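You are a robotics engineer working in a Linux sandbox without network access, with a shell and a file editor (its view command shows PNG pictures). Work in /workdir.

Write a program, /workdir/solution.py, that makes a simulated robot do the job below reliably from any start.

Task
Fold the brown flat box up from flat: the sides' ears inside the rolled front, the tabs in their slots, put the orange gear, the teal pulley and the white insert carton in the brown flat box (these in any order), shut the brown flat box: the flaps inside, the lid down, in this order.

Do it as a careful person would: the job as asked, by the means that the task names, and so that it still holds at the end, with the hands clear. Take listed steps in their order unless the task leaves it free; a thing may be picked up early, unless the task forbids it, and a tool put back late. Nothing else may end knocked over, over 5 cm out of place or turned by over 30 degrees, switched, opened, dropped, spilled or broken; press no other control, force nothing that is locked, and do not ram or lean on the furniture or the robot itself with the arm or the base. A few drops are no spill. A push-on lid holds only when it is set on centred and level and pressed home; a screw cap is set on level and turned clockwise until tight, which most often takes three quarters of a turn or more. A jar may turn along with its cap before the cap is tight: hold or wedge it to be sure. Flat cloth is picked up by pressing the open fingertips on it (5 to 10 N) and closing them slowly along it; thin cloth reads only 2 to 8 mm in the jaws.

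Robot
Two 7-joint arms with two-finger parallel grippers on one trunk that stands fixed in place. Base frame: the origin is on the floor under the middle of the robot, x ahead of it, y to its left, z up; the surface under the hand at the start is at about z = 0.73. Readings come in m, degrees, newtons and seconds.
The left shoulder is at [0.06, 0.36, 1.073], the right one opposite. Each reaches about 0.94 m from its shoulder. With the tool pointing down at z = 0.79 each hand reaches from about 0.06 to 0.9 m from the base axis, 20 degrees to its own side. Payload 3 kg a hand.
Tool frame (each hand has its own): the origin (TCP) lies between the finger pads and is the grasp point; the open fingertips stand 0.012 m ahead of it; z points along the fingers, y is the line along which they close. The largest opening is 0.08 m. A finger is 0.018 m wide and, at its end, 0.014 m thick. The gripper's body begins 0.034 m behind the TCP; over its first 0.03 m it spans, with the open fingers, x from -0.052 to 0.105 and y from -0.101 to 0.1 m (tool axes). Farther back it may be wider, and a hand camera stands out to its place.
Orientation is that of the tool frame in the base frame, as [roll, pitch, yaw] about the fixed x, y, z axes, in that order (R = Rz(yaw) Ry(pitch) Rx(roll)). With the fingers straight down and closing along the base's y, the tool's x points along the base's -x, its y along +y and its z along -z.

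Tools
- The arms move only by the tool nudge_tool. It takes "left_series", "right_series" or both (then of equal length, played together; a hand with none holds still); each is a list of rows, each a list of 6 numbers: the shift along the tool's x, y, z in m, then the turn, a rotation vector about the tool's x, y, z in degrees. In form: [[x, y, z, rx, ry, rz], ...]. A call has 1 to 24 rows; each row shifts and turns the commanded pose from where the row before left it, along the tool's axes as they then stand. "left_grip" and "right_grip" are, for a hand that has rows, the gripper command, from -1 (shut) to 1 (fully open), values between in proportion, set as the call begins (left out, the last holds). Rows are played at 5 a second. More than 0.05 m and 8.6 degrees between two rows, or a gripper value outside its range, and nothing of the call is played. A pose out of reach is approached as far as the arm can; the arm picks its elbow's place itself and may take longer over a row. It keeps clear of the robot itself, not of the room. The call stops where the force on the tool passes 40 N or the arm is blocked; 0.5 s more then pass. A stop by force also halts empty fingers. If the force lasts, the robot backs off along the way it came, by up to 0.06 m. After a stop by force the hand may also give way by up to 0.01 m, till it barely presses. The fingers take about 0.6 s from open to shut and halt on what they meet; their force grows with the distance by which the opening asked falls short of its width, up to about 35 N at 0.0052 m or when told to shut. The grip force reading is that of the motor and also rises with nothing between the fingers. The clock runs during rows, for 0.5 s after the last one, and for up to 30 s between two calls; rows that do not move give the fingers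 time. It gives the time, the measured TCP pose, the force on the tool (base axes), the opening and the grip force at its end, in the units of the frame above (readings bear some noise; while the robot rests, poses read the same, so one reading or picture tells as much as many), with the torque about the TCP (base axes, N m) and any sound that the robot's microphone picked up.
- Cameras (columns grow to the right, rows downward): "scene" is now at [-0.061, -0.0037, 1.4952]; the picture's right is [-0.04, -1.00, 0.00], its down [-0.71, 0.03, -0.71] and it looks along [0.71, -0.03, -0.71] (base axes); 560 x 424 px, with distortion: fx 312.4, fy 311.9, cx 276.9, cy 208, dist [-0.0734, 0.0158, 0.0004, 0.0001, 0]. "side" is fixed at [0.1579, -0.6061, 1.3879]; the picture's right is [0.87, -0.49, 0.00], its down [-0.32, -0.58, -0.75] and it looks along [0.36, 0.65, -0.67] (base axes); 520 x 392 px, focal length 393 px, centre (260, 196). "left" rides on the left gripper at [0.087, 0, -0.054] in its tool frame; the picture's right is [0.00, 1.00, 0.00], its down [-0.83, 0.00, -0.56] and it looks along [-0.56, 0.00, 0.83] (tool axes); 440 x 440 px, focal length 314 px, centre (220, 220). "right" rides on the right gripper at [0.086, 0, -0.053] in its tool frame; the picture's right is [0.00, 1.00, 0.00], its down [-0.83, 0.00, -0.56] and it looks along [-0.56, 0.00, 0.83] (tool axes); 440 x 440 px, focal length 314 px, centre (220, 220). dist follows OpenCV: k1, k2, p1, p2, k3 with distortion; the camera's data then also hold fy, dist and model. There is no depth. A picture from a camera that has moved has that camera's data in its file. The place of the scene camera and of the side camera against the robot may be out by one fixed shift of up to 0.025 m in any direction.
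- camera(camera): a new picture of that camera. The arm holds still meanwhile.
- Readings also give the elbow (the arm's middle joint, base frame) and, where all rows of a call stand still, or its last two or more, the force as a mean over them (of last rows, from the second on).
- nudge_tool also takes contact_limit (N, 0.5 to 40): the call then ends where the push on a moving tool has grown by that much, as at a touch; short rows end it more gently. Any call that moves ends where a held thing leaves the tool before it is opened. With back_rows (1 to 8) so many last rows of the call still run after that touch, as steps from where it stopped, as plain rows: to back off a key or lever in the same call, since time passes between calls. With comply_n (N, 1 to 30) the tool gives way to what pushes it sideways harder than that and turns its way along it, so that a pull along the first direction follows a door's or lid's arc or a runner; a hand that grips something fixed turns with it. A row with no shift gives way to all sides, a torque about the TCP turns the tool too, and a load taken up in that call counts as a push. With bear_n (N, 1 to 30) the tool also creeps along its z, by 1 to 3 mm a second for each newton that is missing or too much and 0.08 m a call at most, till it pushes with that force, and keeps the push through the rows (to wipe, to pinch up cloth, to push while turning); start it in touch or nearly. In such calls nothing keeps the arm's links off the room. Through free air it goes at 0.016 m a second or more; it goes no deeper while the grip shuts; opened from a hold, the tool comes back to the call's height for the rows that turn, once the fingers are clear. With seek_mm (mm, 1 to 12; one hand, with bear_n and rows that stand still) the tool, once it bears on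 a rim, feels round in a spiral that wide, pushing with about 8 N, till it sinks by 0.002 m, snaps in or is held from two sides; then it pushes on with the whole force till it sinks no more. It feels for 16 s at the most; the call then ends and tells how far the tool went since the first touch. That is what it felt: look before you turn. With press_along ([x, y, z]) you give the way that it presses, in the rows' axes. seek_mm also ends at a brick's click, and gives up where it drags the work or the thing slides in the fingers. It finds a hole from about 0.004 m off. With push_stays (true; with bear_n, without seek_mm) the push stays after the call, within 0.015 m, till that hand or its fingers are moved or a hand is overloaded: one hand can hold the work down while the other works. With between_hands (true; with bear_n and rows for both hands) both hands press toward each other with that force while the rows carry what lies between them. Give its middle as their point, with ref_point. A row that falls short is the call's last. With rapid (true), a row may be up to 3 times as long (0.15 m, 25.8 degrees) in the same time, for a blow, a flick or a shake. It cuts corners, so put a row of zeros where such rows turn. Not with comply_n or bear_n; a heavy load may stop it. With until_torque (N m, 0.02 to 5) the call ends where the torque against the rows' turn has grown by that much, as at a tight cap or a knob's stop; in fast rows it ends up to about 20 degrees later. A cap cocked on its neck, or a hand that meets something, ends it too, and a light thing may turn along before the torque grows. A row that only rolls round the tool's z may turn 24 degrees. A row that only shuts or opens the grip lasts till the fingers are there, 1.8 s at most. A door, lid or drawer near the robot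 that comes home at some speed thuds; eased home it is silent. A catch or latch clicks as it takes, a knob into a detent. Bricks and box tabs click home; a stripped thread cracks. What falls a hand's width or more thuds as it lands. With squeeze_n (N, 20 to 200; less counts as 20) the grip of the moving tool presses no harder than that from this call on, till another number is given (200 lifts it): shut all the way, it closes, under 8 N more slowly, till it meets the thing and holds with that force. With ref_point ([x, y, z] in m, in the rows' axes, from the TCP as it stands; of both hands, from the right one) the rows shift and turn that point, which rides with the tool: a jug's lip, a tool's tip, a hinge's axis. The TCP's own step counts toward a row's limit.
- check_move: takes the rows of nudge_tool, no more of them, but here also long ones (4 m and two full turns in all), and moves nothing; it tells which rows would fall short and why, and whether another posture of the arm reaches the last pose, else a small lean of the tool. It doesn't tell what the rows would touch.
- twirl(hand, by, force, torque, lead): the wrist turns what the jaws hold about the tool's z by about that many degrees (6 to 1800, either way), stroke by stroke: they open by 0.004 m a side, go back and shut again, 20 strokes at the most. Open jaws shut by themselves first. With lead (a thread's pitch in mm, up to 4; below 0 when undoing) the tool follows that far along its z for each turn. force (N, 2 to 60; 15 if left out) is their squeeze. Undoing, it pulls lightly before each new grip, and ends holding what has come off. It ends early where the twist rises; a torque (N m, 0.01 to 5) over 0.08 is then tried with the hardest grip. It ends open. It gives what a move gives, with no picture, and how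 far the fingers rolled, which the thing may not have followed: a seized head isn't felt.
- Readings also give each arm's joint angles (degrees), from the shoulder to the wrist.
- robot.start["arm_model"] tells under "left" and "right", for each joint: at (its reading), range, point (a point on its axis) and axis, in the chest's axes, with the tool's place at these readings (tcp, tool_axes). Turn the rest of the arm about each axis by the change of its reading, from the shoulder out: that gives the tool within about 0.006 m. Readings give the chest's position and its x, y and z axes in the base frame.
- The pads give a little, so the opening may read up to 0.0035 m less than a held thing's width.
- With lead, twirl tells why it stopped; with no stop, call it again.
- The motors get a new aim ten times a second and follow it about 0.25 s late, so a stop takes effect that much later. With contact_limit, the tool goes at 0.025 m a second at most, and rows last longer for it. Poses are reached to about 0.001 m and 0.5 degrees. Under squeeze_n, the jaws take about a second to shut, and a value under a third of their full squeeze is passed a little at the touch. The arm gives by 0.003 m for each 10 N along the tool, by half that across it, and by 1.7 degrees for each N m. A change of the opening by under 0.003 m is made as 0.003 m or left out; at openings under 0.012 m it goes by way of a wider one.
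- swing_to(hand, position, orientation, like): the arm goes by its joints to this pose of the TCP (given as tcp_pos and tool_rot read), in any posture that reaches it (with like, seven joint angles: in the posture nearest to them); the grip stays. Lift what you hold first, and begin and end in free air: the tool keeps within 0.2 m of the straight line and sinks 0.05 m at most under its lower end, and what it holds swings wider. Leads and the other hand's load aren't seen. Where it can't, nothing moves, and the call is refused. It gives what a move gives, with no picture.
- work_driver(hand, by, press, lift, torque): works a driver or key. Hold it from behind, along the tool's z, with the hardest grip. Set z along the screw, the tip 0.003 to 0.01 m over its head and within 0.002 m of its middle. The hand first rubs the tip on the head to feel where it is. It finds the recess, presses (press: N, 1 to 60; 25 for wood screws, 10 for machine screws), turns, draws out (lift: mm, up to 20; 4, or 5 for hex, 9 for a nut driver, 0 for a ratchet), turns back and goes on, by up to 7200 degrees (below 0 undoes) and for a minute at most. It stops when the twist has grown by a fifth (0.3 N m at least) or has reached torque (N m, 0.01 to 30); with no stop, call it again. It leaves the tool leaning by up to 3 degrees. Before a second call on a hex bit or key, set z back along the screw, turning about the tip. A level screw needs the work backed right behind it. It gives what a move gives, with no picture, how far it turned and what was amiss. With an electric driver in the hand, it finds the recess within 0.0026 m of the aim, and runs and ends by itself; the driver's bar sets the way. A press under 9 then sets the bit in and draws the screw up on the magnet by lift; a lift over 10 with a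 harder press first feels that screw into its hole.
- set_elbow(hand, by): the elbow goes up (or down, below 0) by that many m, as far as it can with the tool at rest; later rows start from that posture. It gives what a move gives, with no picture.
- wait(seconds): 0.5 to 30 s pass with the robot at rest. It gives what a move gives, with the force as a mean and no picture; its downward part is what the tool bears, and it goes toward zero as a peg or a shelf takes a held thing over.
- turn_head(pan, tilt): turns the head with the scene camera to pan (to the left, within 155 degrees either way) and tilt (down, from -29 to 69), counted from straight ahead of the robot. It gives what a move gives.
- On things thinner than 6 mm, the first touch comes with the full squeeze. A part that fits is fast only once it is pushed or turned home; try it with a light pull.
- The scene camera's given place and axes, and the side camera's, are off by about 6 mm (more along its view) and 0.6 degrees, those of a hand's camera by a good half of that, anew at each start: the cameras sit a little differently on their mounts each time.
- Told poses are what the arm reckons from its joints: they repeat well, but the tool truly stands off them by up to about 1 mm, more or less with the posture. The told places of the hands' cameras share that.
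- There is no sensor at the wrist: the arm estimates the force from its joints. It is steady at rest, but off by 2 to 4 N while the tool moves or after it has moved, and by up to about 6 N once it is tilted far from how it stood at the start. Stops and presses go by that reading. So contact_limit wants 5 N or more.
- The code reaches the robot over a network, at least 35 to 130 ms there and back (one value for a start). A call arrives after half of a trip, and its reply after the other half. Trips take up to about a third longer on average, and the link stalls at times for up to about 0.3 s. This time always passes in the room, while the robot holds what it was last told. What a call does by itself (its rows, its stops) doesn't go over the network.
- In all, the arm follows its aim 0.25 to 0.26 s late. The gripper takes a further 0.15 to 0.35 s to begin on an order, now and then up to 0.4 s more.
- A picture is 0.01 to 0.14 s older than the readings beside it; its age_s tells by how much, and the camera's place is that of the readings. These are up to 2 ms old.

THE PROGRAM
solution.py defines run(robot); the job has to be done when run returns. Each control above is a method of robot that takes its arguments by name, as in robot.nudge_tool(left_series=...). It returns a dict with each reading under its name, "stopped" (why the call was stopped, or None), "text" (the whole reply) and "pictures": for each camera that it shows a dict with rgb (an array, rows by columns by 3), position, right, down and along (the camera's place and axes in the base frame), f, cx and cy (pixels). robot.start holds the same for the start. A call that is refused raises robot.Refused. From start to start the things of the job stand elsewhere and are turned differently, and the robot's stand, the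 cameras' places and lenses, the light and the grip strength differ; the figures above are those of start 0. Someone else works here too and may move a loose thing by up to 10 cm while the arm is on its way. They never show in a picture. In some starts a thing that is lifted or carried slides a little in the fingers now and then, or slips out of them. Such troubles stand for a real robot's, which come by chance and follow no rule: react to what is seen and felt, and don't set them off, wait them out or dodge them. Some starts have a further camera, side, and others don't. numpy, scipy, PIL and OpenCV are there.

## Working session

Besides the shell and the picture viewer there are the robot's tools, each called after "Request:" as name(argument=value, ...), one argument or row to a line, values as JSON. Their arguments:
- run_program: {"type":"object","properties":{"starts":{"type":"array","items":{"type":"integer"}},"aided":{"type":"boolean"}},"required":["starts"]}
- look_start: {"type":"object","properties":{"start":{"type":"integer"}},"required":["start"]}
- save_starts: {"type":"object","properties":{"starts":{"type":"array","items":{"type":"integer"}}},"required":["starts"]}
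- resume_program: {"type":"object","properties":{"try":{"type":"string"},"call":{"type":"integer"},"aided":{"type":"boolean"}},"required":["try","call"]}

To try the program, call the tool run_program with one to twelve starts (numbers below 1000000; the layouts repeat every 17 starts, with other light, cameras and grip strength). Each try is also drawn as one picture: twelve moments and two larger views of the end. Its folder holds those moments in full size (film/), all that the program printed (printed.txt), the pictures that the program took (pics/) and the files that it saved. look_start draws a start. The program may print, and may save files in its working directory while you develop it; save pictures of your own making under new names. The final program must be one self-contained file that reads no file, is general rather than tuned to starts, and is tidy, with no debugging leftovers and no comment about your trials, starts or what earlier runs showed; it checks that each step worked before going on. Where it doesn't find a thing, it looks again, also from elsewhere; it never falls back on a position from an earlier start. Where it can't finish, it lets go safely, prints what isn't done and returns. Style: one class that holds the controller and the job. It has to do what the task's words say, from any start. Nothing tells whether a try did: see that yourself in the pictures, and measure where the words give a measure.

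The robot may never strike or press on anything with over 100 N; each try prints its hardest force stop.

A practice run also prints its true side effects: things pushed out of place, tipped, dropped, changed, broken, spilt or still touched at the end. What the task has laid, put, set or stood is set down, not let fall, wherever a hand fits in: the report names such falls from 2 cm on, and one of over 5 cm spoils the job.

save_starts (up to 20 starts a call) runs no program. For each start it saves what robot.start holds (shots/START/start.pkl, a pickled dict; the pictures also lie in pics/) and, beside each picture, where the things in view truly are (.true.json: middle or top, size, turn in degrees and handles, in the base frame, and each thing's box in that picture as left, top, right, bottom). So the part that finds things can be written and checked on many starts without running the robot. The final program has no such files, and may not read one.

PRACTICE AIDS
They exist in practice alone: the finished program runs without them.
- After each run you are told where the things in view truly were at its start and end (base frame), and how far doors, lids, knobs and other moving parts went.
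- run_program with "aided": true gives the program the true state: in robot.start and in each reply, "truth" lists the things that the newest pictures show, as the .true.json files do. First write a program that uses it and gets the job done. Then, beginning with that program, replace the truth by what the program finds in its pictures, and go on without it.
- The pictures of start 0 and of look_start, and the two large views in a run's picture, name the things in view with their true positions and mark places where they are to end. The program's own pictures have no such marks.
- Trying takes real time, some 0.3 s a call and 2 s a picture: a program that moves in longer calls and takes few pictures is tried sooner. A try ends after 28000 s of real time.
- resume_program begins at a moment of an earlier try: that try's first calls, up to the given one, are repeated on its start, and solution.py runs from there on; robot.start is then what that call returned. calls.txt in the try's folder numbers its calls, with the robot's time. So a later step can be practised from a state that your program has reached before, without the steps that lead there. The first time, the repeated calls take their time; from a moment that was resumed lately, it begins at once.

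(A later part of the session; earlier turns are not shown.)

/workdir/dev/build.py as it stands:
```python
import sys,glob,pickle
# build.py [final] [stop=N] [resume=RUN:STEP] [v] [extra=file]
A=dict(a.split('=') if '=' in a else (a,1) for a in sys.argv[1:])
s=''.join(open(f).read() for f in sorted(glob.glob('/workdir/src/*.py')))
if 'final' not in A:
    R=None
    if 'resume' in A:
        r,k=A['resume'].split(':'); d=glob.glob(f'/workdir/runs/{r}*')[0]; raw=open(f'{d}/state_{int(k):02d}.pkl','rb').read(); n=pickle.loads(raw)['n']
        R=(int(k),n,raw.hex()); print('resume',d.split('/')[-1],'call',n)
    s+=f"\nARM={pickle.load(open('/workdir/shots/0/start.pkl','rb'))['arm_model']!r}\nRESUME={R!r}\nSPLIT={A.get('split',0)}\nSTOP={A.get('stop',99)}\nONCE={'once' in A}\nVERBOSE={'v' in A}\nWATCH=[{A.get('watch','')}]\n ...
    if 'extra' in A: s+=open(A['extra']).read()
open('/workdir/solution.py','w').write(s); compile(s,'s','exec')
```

View /workdir/runs/084_start220/film.png

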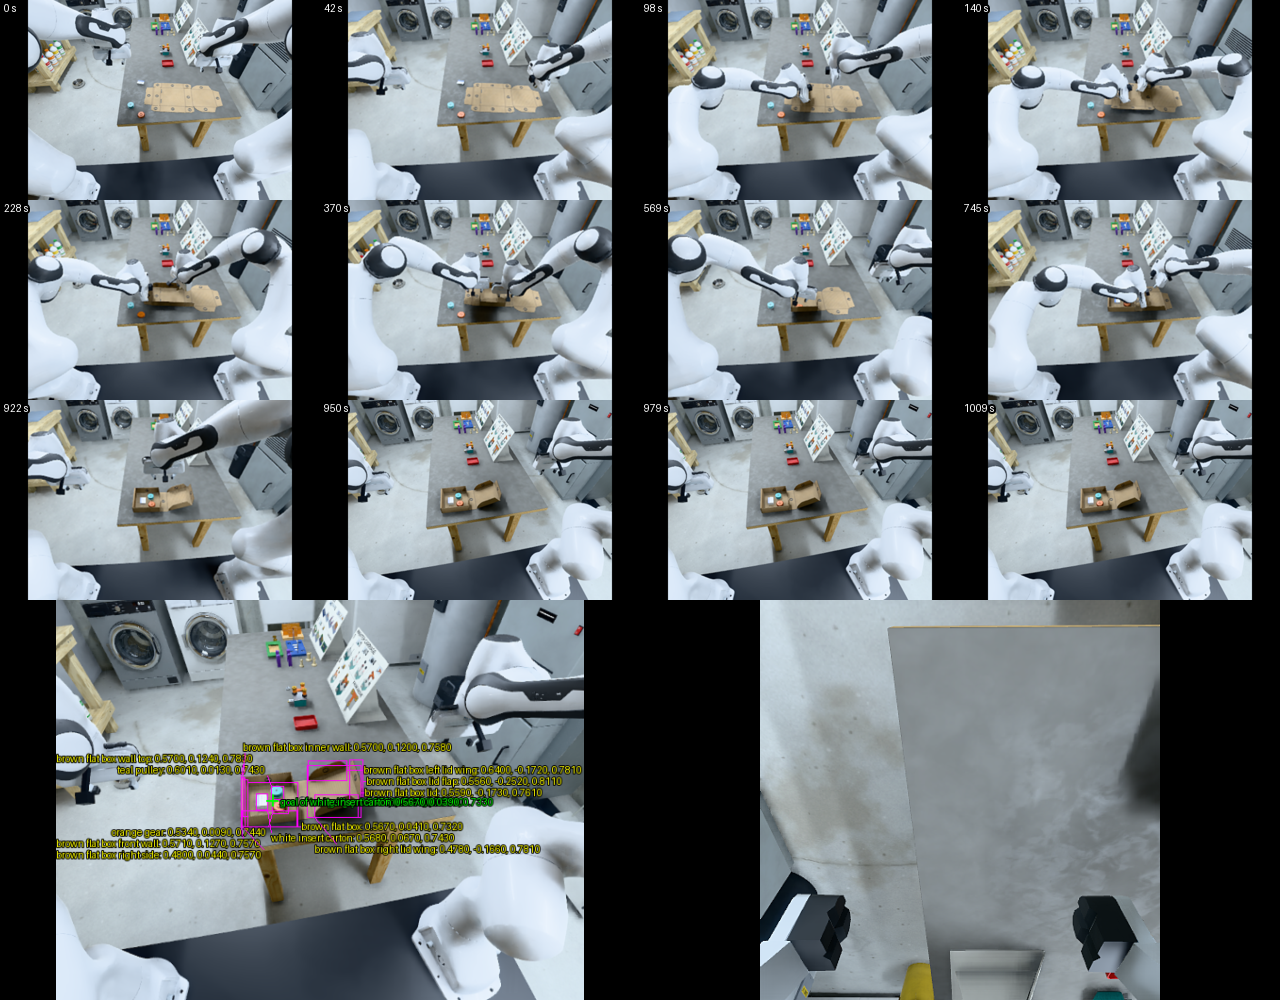

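```bash
cd /workdir; cp solution.py bak/final_084.py; ls runs/084_start220/pics/*.png | tail -22 | xargs -n1 basename | tr '\n' ' '; sed -n '455,530p' runs/084_start220/calls.txt | awk '{printf "%s:%s:%s ", $1,$2,substr($4,1,3)}'
```

```text
435_left.png 444_right.png 463_right.png 473_right.png 476_right.png 495_right.png 504_right.png 515_right.png 535_right.png 545_right.png 550_right.png 584_right.png 594_scene.png 596_scene.png 604_scene.png 606_scene.png 614_scene.png 616_scene.png 624_scene.png 626_scene.png 634_scene.png 636_scene.png 455:771.0:wai 456:771.1:cam 457:772.5:nud 458:774.5:nud 459:775.6:nud 460:776.8:nud 461:777.8:nud 462:778.9:nud 463:780.0:nud 464:780.7:nud 465:781.7:nud 466:782.8:wai 467:782.9:cam 468:786.0:nud 469:787.1:swi 470:788.1:nud 471:789.3:nud 472:790.5:nud 473:791.5:nud 474:792.3:nud 475:793.9:nud 476:799.3:nud 477:800.5:nud 478:801.5:nud 479:803.1:nud 480:804.5:nud 481:809.9:nud 482:811.1:nud 483:812.1:nud 484:815.1:nud 485:816.2:wai 486:816.3:cam 487:817.8:nud 488:818.8:nud 489:822.3:nud 490:830.9:wai 491:832.9:nud 492:833.9:nud 493:835.0:nud 494:836.1:wai 495:836.2:cam 496:837.7:nud 497:840.7:nud 498:842.8:nud 499:843.9:wai 500:844.0:cam 501:845.1:nud 502:846.5:nud 503:847.3:nud 504:851.0:nud 505:852.6:nud 506:853.7:nud 507:855.3:nud 508:859.7:nud 509:866.3:wai 510:868.3:nud 511:869.5:nud 512:870.5:nud 513:875.7:nud 514:880.9:nud 515:884.7:nud 516:886.5:nud 517:887.9:nud 518:889.1:nud 519:890.5:nud 520:891.9:nud 521:895.1:nud 522:896.5:nud 523:898.0:nud 524:899.4:nud 525:900.8:nud 526:902.0:nud 527:903.6:nud 528:912.2:wai 529:914.0:nud 530:918.0:nud 
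```

```bash
cd /workdir && python3 - <<'E'
import cv2,numpy as np,glob
d='runs/084_start220/pics/'
ims=[cv2.imread(d+n+'_right.png') for n in ('535','545','550','584')]
cv2.imwrite('v/m.png',np.hstack(ims))
E
python3 dev/build.py watch=22,23; awk '{print $4}' runs/083_start213/calls.txt | grep -n turn_head; ls runs/083_start213/pics/*scene.png | xargs -n1 basename | tr '\n' ' '
```

```text
000_scene.png 009_scene.png 010_scene.png 046_scene.png 
```

View /workdir/v/m.png

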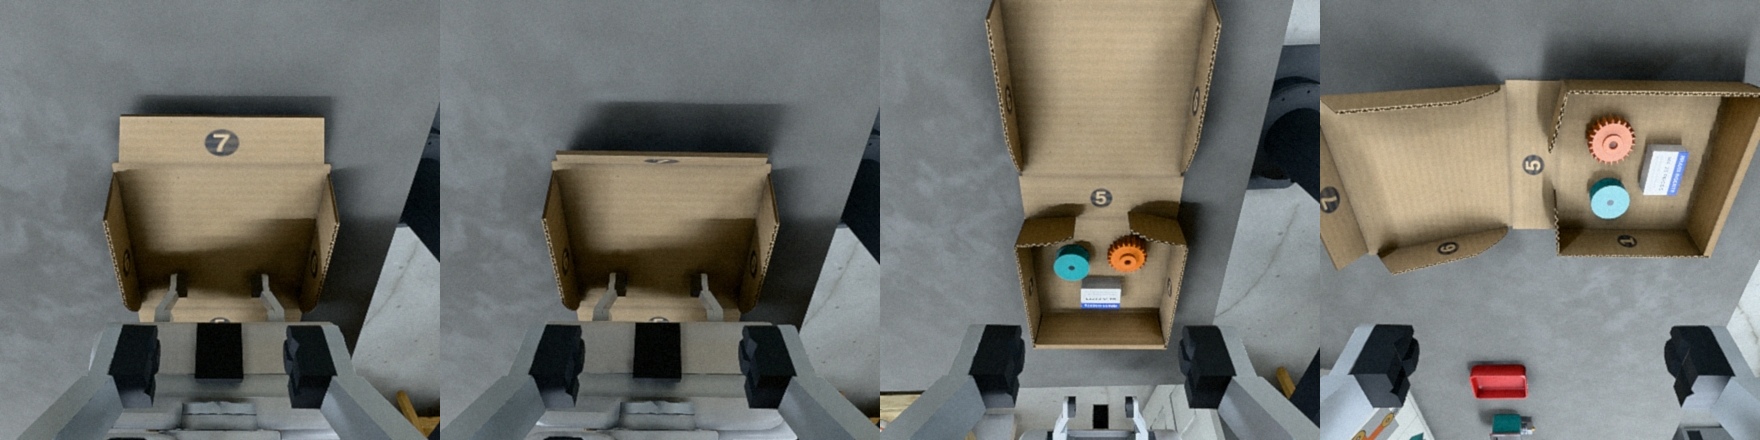

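Request:
run_program(
  starts=[220,213],
  aided=true,
)

```text
start 220: the program ran to its end; ended at 909 s after 533 calls; force stops 0; side effects: none; picture: runs/085_start220/film.png
truly, at the start (base frame, m): brown flat box middle [0.603, -0.142, 0.731], turned 173.0 degrees; orange gear middle [0.456, 0.08, 0.741], turned 141.0 degrees; brown flat box inside top [0.603, -0.144, 0.733], turned 173.0 degrees; teal pulley middle [0.537, 0.15, 0.74], turned 23.0 degrees; white insert carton middle [0.752, 0.085, 0.74], turned -104.0 degrees; brown flat box lid middle [0.576, -0.359, 0.731], turned to 0.0 degrees (shut 90.0, open 0.0); brown flat box back wall middle [0.589, -0.253, 0.731], turned to -0.0 degrees (shut 90.0, open 0.0); brown flat box right lid wing middle [0.474, -0.35, 0.731], turned to 0.0 degrees (shut 90.0, open 0.0); brown flat box left lid wing middle [0.677, -0.375, 0.731], turned to 0.0 degrees (shut 90.0, open 0.0); brown flat box lid flap middle [0.563, -0.461, 0.731], turned to 0.0 degrees (shut 90.0, open 0.0); brown flat box right back ear middle [0.478, -0.239, 0.731], turned to 0.0 degrees (shut 90.0, open 0.0); brown flat box left back ear middle [0.7, -0.267, 0.731], turned to 0.0 degrees (shut 90.0, open 0.0); brown flat box inner wall middle [0.624, 0.026, 0.731], turned to -0.0 degrees (shut 90.0, open 0.0); brown flat box right side middle [0.492, -0.128, 0.731], turned to 0.0 degrees (shut 90.0, open 0.0); brown flat box left side middle [0.714, -0.156, 0.731], turned to 0.0 degrees (shut 90.0, open 0.0); brown flat box wall top middle [0.621, -0.002, 0.731], turned to -0.0 degrees (shut 90.0, open 0.0)
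truly, at the end (base frame, m): brown flat box middle [0.569, -0.082, 0.731], turned -180.0 degrees; orange gear middle [0.536, -0.11, 0.744], turned -159.0 degrees; brown flat box inside top [0.569, -0.084, 0.733], turned -180.0 degrees; teal pulley middle [0.604, -0.114, 0.743], turned 55.0 degrees; white insert carton middle [0.569, -0.054, 0.743], turned -91.0 degrees; brown flat box lid middle [0.569, -0.089, 0.782], turned to 92.9 degrees (shut 90.0, open 0.0); brown flat box right lid wing middle [0.487, -0.086, 0.762], turned to 91.9 degrees (shut 90.0, open 0.0); brown flat box right side middle [0.482, -0.082, 0.757], turned to 89.4 degrees (shut 90.0, open 0.0); brown flat box wall top middle [0.569, 0.001, 0.783], turned to 78.8 degrees (shut 90.0, open 0.0); brown flat box right back ear middle [0.511, -0.166, 0.757], turned to 89.4 degrees (shut 90.0, open 0.0); brown flat box back wall middle [0.569, -0.17, 0.757], turned to 87.6 degrees (shut 90.0, open 0.0); brown flat box right front ear middle [0.511, 0.001, 0.757], turned to 89.6 degrees (shut 90.0, open 0.0); brown flat box lid flap middle [0.569, -0.007, 0.76], turned to 86.8 degrees (shut 90.0, open 0.0); brown flat box inner wall middle [0.569, -0.003, 0.759], turned to 100.3 degrees (shut 90.0, open 0.0); brown flat box front wall middle [0.569, 0.005, 0.757], turned to 89.6 degrees (shut 90.0, open 0.0); brown flat box left lid wing middle [0.65, -0.086, 0.762], turned to 91.5 degrees (shut 90.0, open 0.0)
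truly, parts that move: brown flat box lid turns from 90 (shut) to 0 (open) degrees: 0 at the start, 0 to 92.9 on the way, 92.9 at the end; brown flat box back wall turns from 90 (shut) to 0 (open) degrees: -0 at the start, -0.9 to 90.5 on the way, 87.6 at the end; brown flat box right lid wing turns from 90 (shut) to 0 (open) degrees: 0 at the start, 0 to 155.5 on the way, 91.9 at the end; brown flat box left lid wing turns from 90 (shut) to 0 (open) degrees: 0 at the start, 0 to 155.2 on the way, 91.5 at the end; brown flat box lid flap turns from 90 (shut) to 0 (open) degrees: 0 at the start, 0 to 111.7 on the way, 86.8 at the end; brown flat box right back ear turns from 90 (shut) to 0 (open) degrees: 0 at the start, -8.7 to 146.9 on the way, 89.4 at the end; brown flat box left back ear turns from 90 (shut) to 0 (open) degrees: 0 at the start, -6.7 to 145.1 on the way, 89.7 at the end; brown flat box inner wall turns from 90 (shut) to 0 (open) degrees: -0 at the start, -0.4 to 122.9 on the way, 100.3 at the end

start 213: the program ran to its end; ended at 954 s after 533 calls; force stops 2, the hardest at 40 N; side effects: parts box inner is still touched; parts box lid is still touched; picture: runs/085_start213/film.png
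truly, at the start (base frame, m): brown flat box middle [0.688, -0.049, 0.731], turned 168.0 degrees; orange gear middle [0.528, 0.203, 0.741], turned 144.0 degrees; brown flat box inside top [0.687, -0.051, 0.733], turned 168.0 degrees; teal pulley middle [0.614, 0.225, 0.74], turned 53.0 degrees; white insert carton middle [0.718, 0.227, 0.74], turned -106.0 degrees; brown flat box back wall middle [0.663, -0.159, 0.731], turned to -0.0 degrees (shut 90.0, open 0.0); brown flat box right back ear middle [0.554, -0.134, 0.731], turned to 0.0 degrees (shut 90.0, open 0.0); brown flat box right side middle [0.578, -0.025, 0.731], turned to 0.0 degrees (shut 90.0, open 0.0); brown flat box lid middle [0.64, -0.263, 0.731], turned to 0.0 degrees (shut 90.0, open 0.0); brown flat box right lid wing middle [0.54, -0.244, 0.731], turned to 0.0 degrees (shut 90.0, open 0.0); brown flat box left back ear middle [0.773, -0.182, 0.731], turned to 0.0 degrees (shut 90.0, open 0.0); brown flat box left side middle [0.797, -0.073, 0.731], turned to 0.0 degrees (shut 90.0, open 0.0); brown flat box left lid wing middle [0.739, -0.288, 0.731], turned to 0.0 degrees (shut 90.0, open 0.0); brown flat box front wall middle [0.712, 0.061, 0.731], turned to -0.0 degrees (shut 90.0, open 0.0); brown flat box right front ear middle [0.603, 0.085, 0.731], turned to -0.0 degrees (shut 90.0, open 0.0); brown flat box wall top middle [0.718, 0.089, 0.731], turned to -0.0 degrees (shut 90.0, open 0.0)
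truly, at the end (base frame, m): brown flat box middle [0.661, -0.068, 0.732], turned 177.0 degrees; orange gear middle [0.528, 0.203, 0.741], turned 144.0 degrees; brown flat box inside top [0.661, -0.069, 0.733], turned 177.0 degrees; teal pulley middle [0.614, 0.225, 0.74], turned 53.0 degrees; white insert carton middle [0.718, 0.227, 0.74], turned -106.0 degrees; brown flat box inner wall middle [0.666, 0.04, 0.74], turned to 64.2 degrees (shut 90.0, open 0.0); brown flat box lid middle [0.652, -0.287, 0.731], turned to 0.0 degrees (shut 90.0, open 0.0); brown flat box front wall middle [0.666, 0.044, 0.736], turned to 10.4 degrees (shut 90.0, open 0.0); brown flat box wall top middle [0.667, 0.067, 0.744], turned to 118.2 degrees (shut 90.0, open 0.0); brown flat box right front ear middle [0.6, 0.02, 0.764], turned to 87.2 degrees (shut 90.0, open 0.0); brown flat box left front ear middle [0.731, 0.015, 0.764], turned to 84.5 degrees (shut 90.0, open 0.0); brown flat box back wall middle [0.656, -0.18, 0.731], turned to -0.0 degrees (shut 90.0, open 0.0); brown flat box left lid wing middle [0.753, -0.295, 0.732], turned to 0.2 degrees (shut 90.0, open 0.0); brown flat box right lid wing middle [0.55, -0.286, 0.732], turned to 0.1 degrees (shut 90.0, open 0.0); brown flat box left back ear middle [0.724, -0.156, 0.764], turned to 85.7 degrees (shut 90.0, open 0.0); brown flat box right side middle [0.568, -0.064, 0.756], turned to 74.1 degrees (shut 90.0, open 0.0)
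truly, parts that move: brown flat box back wall turns from 90 (shut) to 0 (open) degrees: -0 at the start, -1.2 to 0.6 on the way, -0 at the end; brown flat box right back ear turns from 90 (shut) to 0 (open) degrees: 0 at the start, -8.2 to 146.8 on the way, 86.1 at the end; brown flat box right side turns from 90 (shut) to 0 (open) degrees: 0 at the start, 0 to 140 on the way, 74.1 at the end; brown flat box lid turns from 90 (shut) to 0 (open) degrees: 0 at the start, 0 to 0.9 on the way, 0 at the end; brown flat box right lid wing turns from 90 (shut) to 0 (open) degrees: 0 at the start, 0 to 0.1 on the way, 0.1 at the end; brown flat box left back ear turns from 90 (shut) to 0 (open) degrees: 0 at the start, -6.8 to 145.8 on the way, 85.7 at the end; brown flat box left side turns from 90 (shut) to 0 (open) degrees: 0 at the start, 0 to 139.1 on the way, 82.5 at the end; brown flat box left lid wing turns from 90 (shut) to 0 (open) degrees: 0 at the start, 0 to 0.2 on the way, 0.2 at the end
Trouble: stopped in row 2 (right hand): the force on the tool passed its limit at 40 N (the readings are from after the stop); the commanded pose is now the measured one
Trouble: stopped in row 17 (left hand): the force on the tool passed its limit at 40 N (the readings are from after the stop); the commanded pose is now the measured one
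```

```bash
cd /workdir && ls runs | tail -5 && wc -l src/*.py && cat runs/085_start213/log.txt | cut -c1-220 | tail -150
```

```text
084_start219
084_start220
084_start221
085_start213
085_start220
  120 src/a_head.py
  201 src/b_arms.py
  214 src/c_sight.py
   37 src/d_things.py
   94 src/e_look.py
  294 src/f_fold.py
  126 src/g_pack.py
  130 src/h_shut.py
   70 src/z_job.py
 1286 total
0 the cameras calibrated call 0 t 0
   cal [ 96.6  99.   99.4  97.5 100.   98.5  98.4] table 731.2 err [-0.3  0.3  0.7] 
1 the three things found call 36 t 69
   spot 41 oran [527. 202.   0.] 0.25 [-1. -1.] (144.0, 0, 0.73)
   spot 41 teal [606. 223.   0.] 0.26 [-8. -2.] (53.0, 0, 0.73)
   spot 41 whit [721. 226.  76.] 0.18 [ 3. -1.] (-106.0, 0, 0.73)
2 the blank brought within reach call 41 t 79
   plan [687.7 -48.7 -12.3] -> [650. -70.   0.] edge 450
   look 49 l 1.0 [688.2 -48.7 -12.3] err [0.2 0.3 0.7] 
   lift 14 calls
   look 67 l 1.0 [687.5 -49.1 -12.6] err [-0.5 -0.1  0.4] ns 28/28
   look 82 l 0.35 0.99 [662.7 -70.8  -1.4] err [-0.3  0.2  0.6] ns 48/49
3 the near side raised call 83 t 152
4 the far side raised call 83 t 152
   look 92 r 1.0 [663.3 -69.6  -1.5] err [0.3 1.4 0.5] 
   lift 13 calls
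   look 109 r 0.99 [662.9 -70.   -2.1] err [ 0.9  1.  -0.1] fs 28/30
5 the far side folded up call 109 t 197
   look 120 r 0.97 [662.4 -67.9  -1.9] err [0.4 1.1 0.1] 
   look 129 r 0.99 [662.1 -68.4  -2.1] err [ 1.1  0.6 -0.1] fs 83/82
6 the near side folded up call 129 t 231
   look 138 r 0.95 [663.2 -68.4  -1.8] err [1.2 0.6 0.2] ns 83/83
7 the far back ear folded in call 138 t 252
8 the near back ear folded in call 147 t 276
9 the far front ear folded in call 156 t 299
   look 167 l 0.94 [661.1 -68.7  -2.1] err [-0.9  0.3 -0.1] 
10 the near front ear folded in call 176 t 337
11 the front raised call 185 t 363
   look 202 l 1.0 [660.3 -69.7  -2.1] err [ 0.3 -0.7 -0.1] 
   lift 14 calls
   look 220 l 1.0 [660.7 -69.5  -2.1] err [-0.3 -0.5 -0.1] 
   FAILED 220
   look 224 l 1.0 [660.3 -69.6  -2.2] err [-0.7 -0.6 -0.2] 
   lift 12 calls
   look 240 l 1.0 [660.5 -69.1  -2.2] err [-0.5 -0.1 -0.2] iw 25/8
   look 248 l 0.95 [660.4 -69.2  -2.2] err [-0.6 -0.2 -0.2] iw 35/9 RI 0/25 FR 32/30
12 the front rolled over and its tabs in their slots call 248 t 465
   look 257 l 0.99 [658.8 -68.8  -2.1] err [-0.2 -0.8 -0.1] iw 34/9 RI 0/25
   STOP 265 stopped in row 2 (left hand): the held thing left the tool; the commanded pose is now the measured one [-1.1 72.5 30.4] [-3.1  0.6  3.9] [   1.6 -186.2    4.9] [-0.3 -3.2  0. ]
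   STOP 278 stopped in row 2 (right hand): the force on the tool passed its limit at 40 N (the readings are from after the [ 2.  81.7  6.9] [ 1.  -1.9  1.7] [   2.8 -184.2    4.9] [ 2.7 -0.7  1.2]
   TROUBLE 278 stopped in row 2 (right hand): the force on the tool passed its limit at 40 N (t
   plan [661.5 -62.9  -2.4] -> None edge 450
   look 296 l 1.0 [659.7 -63.1  -2.1] err [-0.3 -0.1 -0.1] 
   STOP 302 stopped in row 17 (left hand): the force on the tool passed its limit at 40 N (the readings are from after the [ 1.9 79.4 52.1] [-2.3  1.5  4. ] [   2.  -185.     4.8] [ 2.2 -1.5  1.7]
   TROUBLE 302 stopped in row 17 (left hand): the force on the tool passed its limit at 40 N (t
   plan [661.5 -65.3  -2.2] -> None edge 450
   look 320 l 0.97 [659.7 -66.8  -1.9] err [-0.3 -0.8  0.1] 
   FAILED 372
   FAILED 425
   FAILED 479
   FAILED 532
GIVE UP
END 533 t 954 err [-1.3  1.2  1.1] iw 50/64 LI 0/0 FR 50/10 RI 50/118 nfe 86/87 ffe 86/84 BA 0/-0 fw 0/0 nw 0/0 fbe 86/86 ns 83/74
```

```bash
cd /workdir && cat src/a_head.py src/b_arms.py
```

```text
"""Fold a flat mailer box, pack three things into it and shut it.

Lengths are in mm, angles in degrees.  The box frame has its origin on the
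table under the middle of the base: u runs to the far side wall, v to the front
(the robot's left), and the lid lies towards -v.  A hand pose is
(x, y, z, yaw, lean x, lean y): the tool points down, is turned by yaw, and its
upper end is then leant towards the given direction.
"""
import contextlib
import itertools
from functools import partial

import cv2
import numpy as np
from scipy.optimize import least_squares
from scipy.spatial.transform import Rotation

LEFT, RIGHT = 'left', 'right'
OTHER = {LEFT: RIGHT, RIGHT: LEFT}
SIGN = {LEFT: 1, RIGHT: -1}
TIP = 12.4          # fingertips ahead of the TCP
FLANK = 8.8         # half the width of a finger
FINGER = 14.2       # thickness of a finger
CARD = 3.0
HALF = 86.5         # middle of the base to its creases
GEAR, PULLEY, CARTON = 'orange gear', 'teal pulley', 'white insert carton'
RADIUS = {GEAR: 23.5, PULLEY: 21.0, CARTON: 31.0}
ELBOW_OUT = (-78, 33, 82, 119, -38, 62, 22)      # joint angles of either arm, reaching ahead with its elbow out
BERTH = {GEAR: (-33, -28), PULLEY: (33, -28), CARTON: (0, 27)}


def sin(angle):
    return np.sin(np.radians(angle))


def cos(angle):
    return np.cos(np.radians(angle))


def turn(vector):
    """Matrix of a rotation vector given in degrees."""
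    return cv2.Rodrigues(np.radians(np.asarray(vector, float)))[0]


def flat_turn(angle):
    return np.array([[cos(angle), -sin(angle)], [sin(angle), cos(angle)]])


def tool_axes(pose):
    return turn([-pose[5], pose[4], 0]) @ turn([0, 0, pose[3]]) @ np.diag([-1., 1., -1.])


def die_line():
    """Panels of the blank: parent, point on the crease, way out from it, outline, printed disc."""
    def mirrored(*half):
        return [(s * u, v) for u, v in half for s in (1, -1)]

    panels = {
        'base': (None, (0, 0), (0, 0), mirrored((HALF, HALF), (HALF, -HALF)), None),
        'front': ('base', (0, HALF), (0, 1), mirrored((87.5, HALF), (88, 138.5)), (0, 112)),
        'rim': ('front', (0, 137.7), (0, 1), mirrored((84, 137.7), (84, 144.1)), None),
        'inner wall': ('rim', (0, 144.1), (0, 1), mirrored((84, 144.1), (81, 193.5)), (0, 170.4)),
        'back': ('base', (0, -HALF), (0, -1), mirrored((87, -HALF), (87, -138.5)), (0, -112.2)),
        'lid': ('back', (0, -137.8), (0, -1), mirrored((83.3, -137.8), (83.3, -301.3)), None),
        'flap': ('lid', (0, -300.8), (0, -1), mirrored((77.7, -300.8), (65.8, -343.7)), (0, -322.1))}
    side = [(HALF, 83.2), (137.5, 83.2), (137.5, -83.2), (HALF, -83.2)]
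    ear = [(89.4, 83.2), (135.8, 83.2), (135.8, 123.2), (125.5, 143), (89.4, 143)]
    tab = [(30, 193.5), (32, 196.6), (63, 196.6), (65, 193.5)]
    wing = [(82, -144.3), (91, -146), (100, -151.6), (108, -161), (115, -171.8), (125.5, -192.3),
            (125.5, -277.7), (82, -294.5)]
    for name, s in (('near', -1), ('far', 1)):
        panels[name + ' side'] = ('base', (s * HALF, 0), (s, 0), np.multiply(side, (s, 1)), (s * 111.9, 0))
        panels[name + ' tab'] = ('inner wall', (0, 193.5), (0, 1), np.multiply(tab, (s, 1)), None)
        panels[name + ' wing'] = ('lid', (s * 82, 0), (s, 0), np.multiply(wing, (s, 1)), (s * 103.5, -219.3))
        for end, t in (('front', 1), ('back', -1)):
            panels[f'{name} {end} ear'] = (name + ' side', (0, t * 83.2), (0, t), np.multiply(ear, (s, t)),
                                           (s * 112.7, t * 113))
    return panels


PANELS = die_line()

# What a stage needs of the box's place: hand places within reach (hand, u, v, lean), and strips
# (half width, from v, to v) that the box covers and that the fingers use.
STAGES = {
    'tray': {'reach': [(LEFT, 0, 22, 30), (LEFT, 87, 123, 0), (LEFT, 66, 49, 0), (LEFT, 0, 60, 0),
                       (RIGHT, 106, 20, 0), (RIGHT, 106, -40, -15)],
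             'covers': [(138, -143, 143), (84, 0, 197), (126, -345, -143)],
             'uses': [(165, -55, 35), (12, 0, 226)]},
    'lid': {'reach': [(LEFT, 35, -30, 0), (LEFT, 0, -185, 22), (LEFT, 0, -155, 18), (RIGHT, 95, -215, -15)],
            'covers': [(90, -143, 90), (126, -345, -143)],
            'uses': [(100, -90, 110), (150, -255, -200)]}}


class BoxPacker:
    """Controller for both arms, the models of what they see, and the job."""

    def __init__(self, robot):
        self.robot = robot
        self.reply = robot.start
        self.arm_model = robot.start['arm_model']
        self.table = 730.0
        self.edge = 0.0                     # x of the table's near edge
        self.box = np.zeros(3)              # x, y, yaw
        self.angle = dict.fromkeys(PANELS, 0.0)
        self.loose = set()                  # folded panels whose angles are followed in the pictures
        self.stage = 'tray'
        self.things = {}                    # x, y, yaw of the things that still lie on the table
        self.packed = {}                    # u, v of the things in the box
        self.slipped = set()                # things that have left the fingers and may lie on any face
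        self.sure_table = np.zeros(2)       # range of y that is known to be table
        self.clicks = 0
        self.mount = {camera: np.zeros(6) for camera in (LEFT, RIGHT, 'scene')}
        self.grey = {camera: np.zeros(3, np.float32) for camera in self.mount}
        self.aim = {hand: np.zeros(6) for hand in OTHER}
        self.held = None                    # hand and place by which the box is held down
        self.rest_force = np.zeros(3)
        for hand in OTHER:
            self.aim[hand] = self.measured(hand)

    # ------------------------------------------------------------------ arms

    def call(self, control, **arguments):
        self.reply = getattr(self.robot, control)(**arguments)
        self.clicks += str(self.reply.get('heard', '')).count('click')

    def measured(self, hand):
        axes = Rotation.from_euler('xyz', self.reply[hand + '_tool_rot'], degrees=True).as_matrix()
        up = -axes[:, 2]
        lean = np.degrees(up[:2] / np.sinc(np.arccos(min(up[2], 1.0)) / np.pi))
        upright = turn([-lean[1], lean[0], 0]).T @ axes
        yaw = np.degrees(np.arctan2(-upright[1, 0], -upright[0, 0]))
        yaw += 360 * round((self.aim[hand][3] - yaw) / 360)
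        return np.r_[1000 * np.array(self.reply[hand + '_tcp_pos']), yaw, lean]

    def opening(self, hand):
        return 1000 * self.reply[hand + '_grip_width']

    def force(self, hand):
        """Force on the tool in box axes."""
        return turn([0, 0, -self.box[2]]) @ self.reply[hand + '_wrist_force']

    def tool_pose(self, point, yaw, lean=(0, 0), offset=(0, 0)):
        """Pose that puts the fingertips' middle, moved by offset within their plane, at a point of the base frame."""
        pose = np.r_[point, yaw, lean].astype(float)
        pose[:3] -= turn([-pose[5], pose[4], 0]) @ [offset[0], offset[1], -TIP]
        return pose

    def on_box(self, u, v, z, yaw, lean=(0, 0), offset=(0, 0), box=None):
        """As tool_pose, with everything given in the box frame."""
        box = self.box if box is None else box
        axes = flat_turn(box[2])
        return self.tool_pose(np.r_[box[:2] + axes @ (u, v), self.table + z], yaw + box[2], axes @ lean, axes @ offset)

    def tip(self, hand, offset=(0, 0)):
        """Where the fingertips (moved by offset) are, in the box frame."""
        pose, axes = self.measured(hand), flat_turn(self.box[2])
        point = pose[:3] + turn([-pose[5], pose[4], 0]) @ np.r_[axes @ offset, -TIP]
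        return np.r_[axes.T @ (point[:2] - self.box[:2]), point[2] - self.table]

    @staticmethod
    def slack(hand, pose):
        """By how much the arm could stretch beyond a pose (or each of many)."""
        tilt = np.radians(np.linalg.norm(pose[..., 4:], axis=-1, keepdims=True))
        up = np.concatenate([np.radians(pose[..., 4:]) * np.sinc(tilt / np.pi), np.cos(tilt)], -1)
        span = np.array([60, 360 * SIGN[hand], 1073]) - pose[..., :3] - 207 * up
        along = (span * up).sum(-1)
        return 719 - np.hypot(along, np.sqrt((span * span).sum(-1) - along ** 2) - 88)

    def play(self, paths, **options):
        """Send equally long lists of poses, one row each.  False if a contact limit ended the move."""
        for first in range(0, len(next(iter(paths.values()))), 24):
            series = {}
            for hand, path in paths.items():
                rows = series[hand + '_series'] = []
                for pose in path[first:first + 24]:
                    back = tool_axes(self.aim[hand]).T
                    twist = Rotation.from_matrix(back @ tool_axes(pose)).as_rotvec(degrees=True)
                    rows.append(np.r_[back @ (pose[:3] - self.aim[hand][:3]) / 1000, twist].tolist())
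                    self.aim[hand] = pose
            self.call('nudge_tool', **series, **options)
            if self.stopped():
                return False
        return True

    def stopped(self):
        """True after a stop that was asked for; any other stop is an error.  Both arms then rest where they are."""
        why = self.reply['stopped'] or next((key for key in self.reply if 'out of reach' in key), None)
        if why:
            self.aim, self.held = {hand: self.measured(hand) for hand in OTHER}, None
            if 'as was asked' not in why:
                raise RuntimeError(why)
        return bool(why)

    def swing(self, hand, pose, like):
        """Go to a pose by the joints, in the posture nearest to the given one.  False if the arm cannot."""
        orientation = Rotation.from_matrix(tool_axes(pose)).as_euler('xyz', degrees=True)
        try:
            self.call('swing_to', hand=hand, position=(pose[:3] / 1000).tolist(), orientation=orientation.tolist(),
                      like=[float(angle) for angle in like])
        except self.robot.Refused:
            return False
        self.aim[hand] = self.measured(hand)
        return not self.stopped()

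    def swivel(self, hand, angles):
        """How far the elbow is swung out about the line from shoulder to wrist, and the joint motion that swings it."""
        model, axes, origin, points, ways = self.arm_model[hand], np.eye(3), np.zeros(3), [], []
        for point, way, change in zip(np.array(model['point']), np.array(model['axis']), angles - model['at']):
            points.append(axes @ point + origin)
            ways.append(axes @ way)
            twist = turn(way * change)
            origin, axes = origin + axes @ (point - twist @ point), axes @ twist
        line, elbow = points[4] - points[1], points[3] - points[1]
        side = np.cross((0, 0, 1), line)
        up = np.cross(line, side) / np.linalg.norm(line)
        motion = np.linalg.svd(np.c_[np.cross(points, ways), ways].T)[2][-1]
        return np.degrees(np.arctan2(SIGN[hand] * elbow @ side, elbow @ up)), motion

    def spread_elbow(self, hand):
        """Swing the elbow out in small steps, which keeps the two forearms apart."""
        low, high = np.array(self.arm_model[hand]['range']).T
        for _ in range(5):
            angles = np.array(self.reply[hand + '_joint angles'])
            swivel, motion = self.swivel(hand, angles)
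            gain = self.swivel(hand, angles + motion)[0] - swivel
            like = angles + motion * np.clip((36 - swivel) / gain, -25, 25)
            if (swivel > 26 or angles[1] < 5 or min(*(like - low), *(high - like)) < 8
                    or not self.swing(hand, self.aim[hand], like)):
                break

    def move(self, hand, *poses, step=40.0, gap=None, free=False, **options):
        """Go through the poses.  After a free move the aim is set to where the hand truly is."""
        path, last = [], self.aim[hand]
        for pose in poses:
            change = pose - last
            count = max(np.linalg.norm(change[:3]) / step, (abs(change[3]) + np.linalg.norm(change[4:])) / 8, 1)
            path += list(np.linspace(last, pose, int(np.ceil(count)) + 1)[1:])
            last = pose
        if gap is not None:
            options = {hand + '_grip': float(np.clip(gap / 40 - 1, -1, 1)), 'squeeze_n': 200, **options}
        arrived = self.play({hand: path}, **options)
        if free:
            self.aim[hand] = self.measured(hand)
        return arrived

    def insist(self, hand, pose, **options):
        """Move on to a pose even when card that only brushes both fingers is reported as dropped."""
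        held, other = self.held, self.aim[OTHER[hand]]
        for repeat in range(8):
            try:
                if repeat and held:
                    self.move(OTHER[hand], other, step=4)
                    self.held = held
                return self.move(hand, pose, **options)
            except RuntimeError as stop:
                if 'left the tool' not in str(stop):
                    raise
        raise RuntimeError('the fingers keep losing the card')

    def move_both(self, left, right, rows):
        self.play({hand: np.linspace(self.aim[hand], pose, rows + 1)[1:]
                   for hand, pose in ((LEFT, left), (RIGHT, right))})

    def jaws(self, hand, gap, **options):
        self.insist(hand, self.aim[hand], gap=gap, **options)

    def raised(self, pose, height):
        return np.r_[pose[:2], max(pose[2], self.table + height + TIP), pose[3:]]

    def rise(self, hand, height=80):
        """Back out along the fingers."""
        if self.held and self.held[0] == hand:
            self.held = None
        way = self.table + height + TIP - self.aim[hand][2]
        if way > 2:
            axis = tool_axes(self.aim[hand])[:, 2]
            self.move(hand, self.aim[hand] + np.r_[way * axis / min(axis[2], -0.8), 0, 0, 0], free=True)

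    def reach(self, hand, pose, gap=None, height=80):
        """Go up, across and down to a pose in free air."""
        self.rise(hand, height)
        self.move(hand, self.raised(pose, height), gap=gap, free=True)
        self.spread_elbow(hand)
        if gap is not None and abs(self.opening(hand) - gap) > 4:
            self.jaws(hand, gap)
        if pose[2] < self.table + height + TIP:
            self.move(hand, pose, free=True)

    def park(self, hand):
        """Take a hand out of the way, and unwind its arm if the elbow is not on the outer side."""
        place = np.array([470, 400 if hand == LEFT else -500, self.table + 260, 0, 0, 0])
        self.reach(hand, place)
        heading, pitch = self.reply[hand + '_joint angles'][:2]
        if heading > 0 or pitch < 0:
            self.swing(hand, np.array([620, 400 * SIGN[hand], self.table + 270, 0, 0, 0]), ELBOW_OUT)
            self.reach(hand, place)

    def hold(self, hand, u, v, lean, gap=80, across=True):
        """Press the box onto the table with both fingertips, the hand leaning to its own side."""
        def pose(z):
            return self.on_box(u, v, CARD + FLANK * sin(lean) + z, -90 * SIGN[hand] * across, (0, SIGN[hand] * lean))

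        if self.held != (hand, u, v):
            self.reach(hand, pose(5), gap)
            self.rest_force = self.force(hand)
            self.move(hand, pose(-3), step=4)
            self.press(hand)
            self.held = (hand, u, v)

    def press(self, hand, sideways=(0, 0), down=26):
        """Move the aim of a hand in contact until it bears the given force."""
        for _ in range(4):
            force = self.force(hand) - self.rest_force
            missing = np.r_[sideways, min(down, force[2] + 18)] - force
            if np.abs(missing).max() < 2.5:
                break
            self.move(hand, self.aim[hand] - np.r_[0.37 * turn([0, 0, self.box[2]]) @ missing, 0, 0, 0], step=3)
        if (self.force(hand) - self.rest_force)[2] < down / 2:
            raise RuntimeError('the holding hand finds nothing to press on')
```

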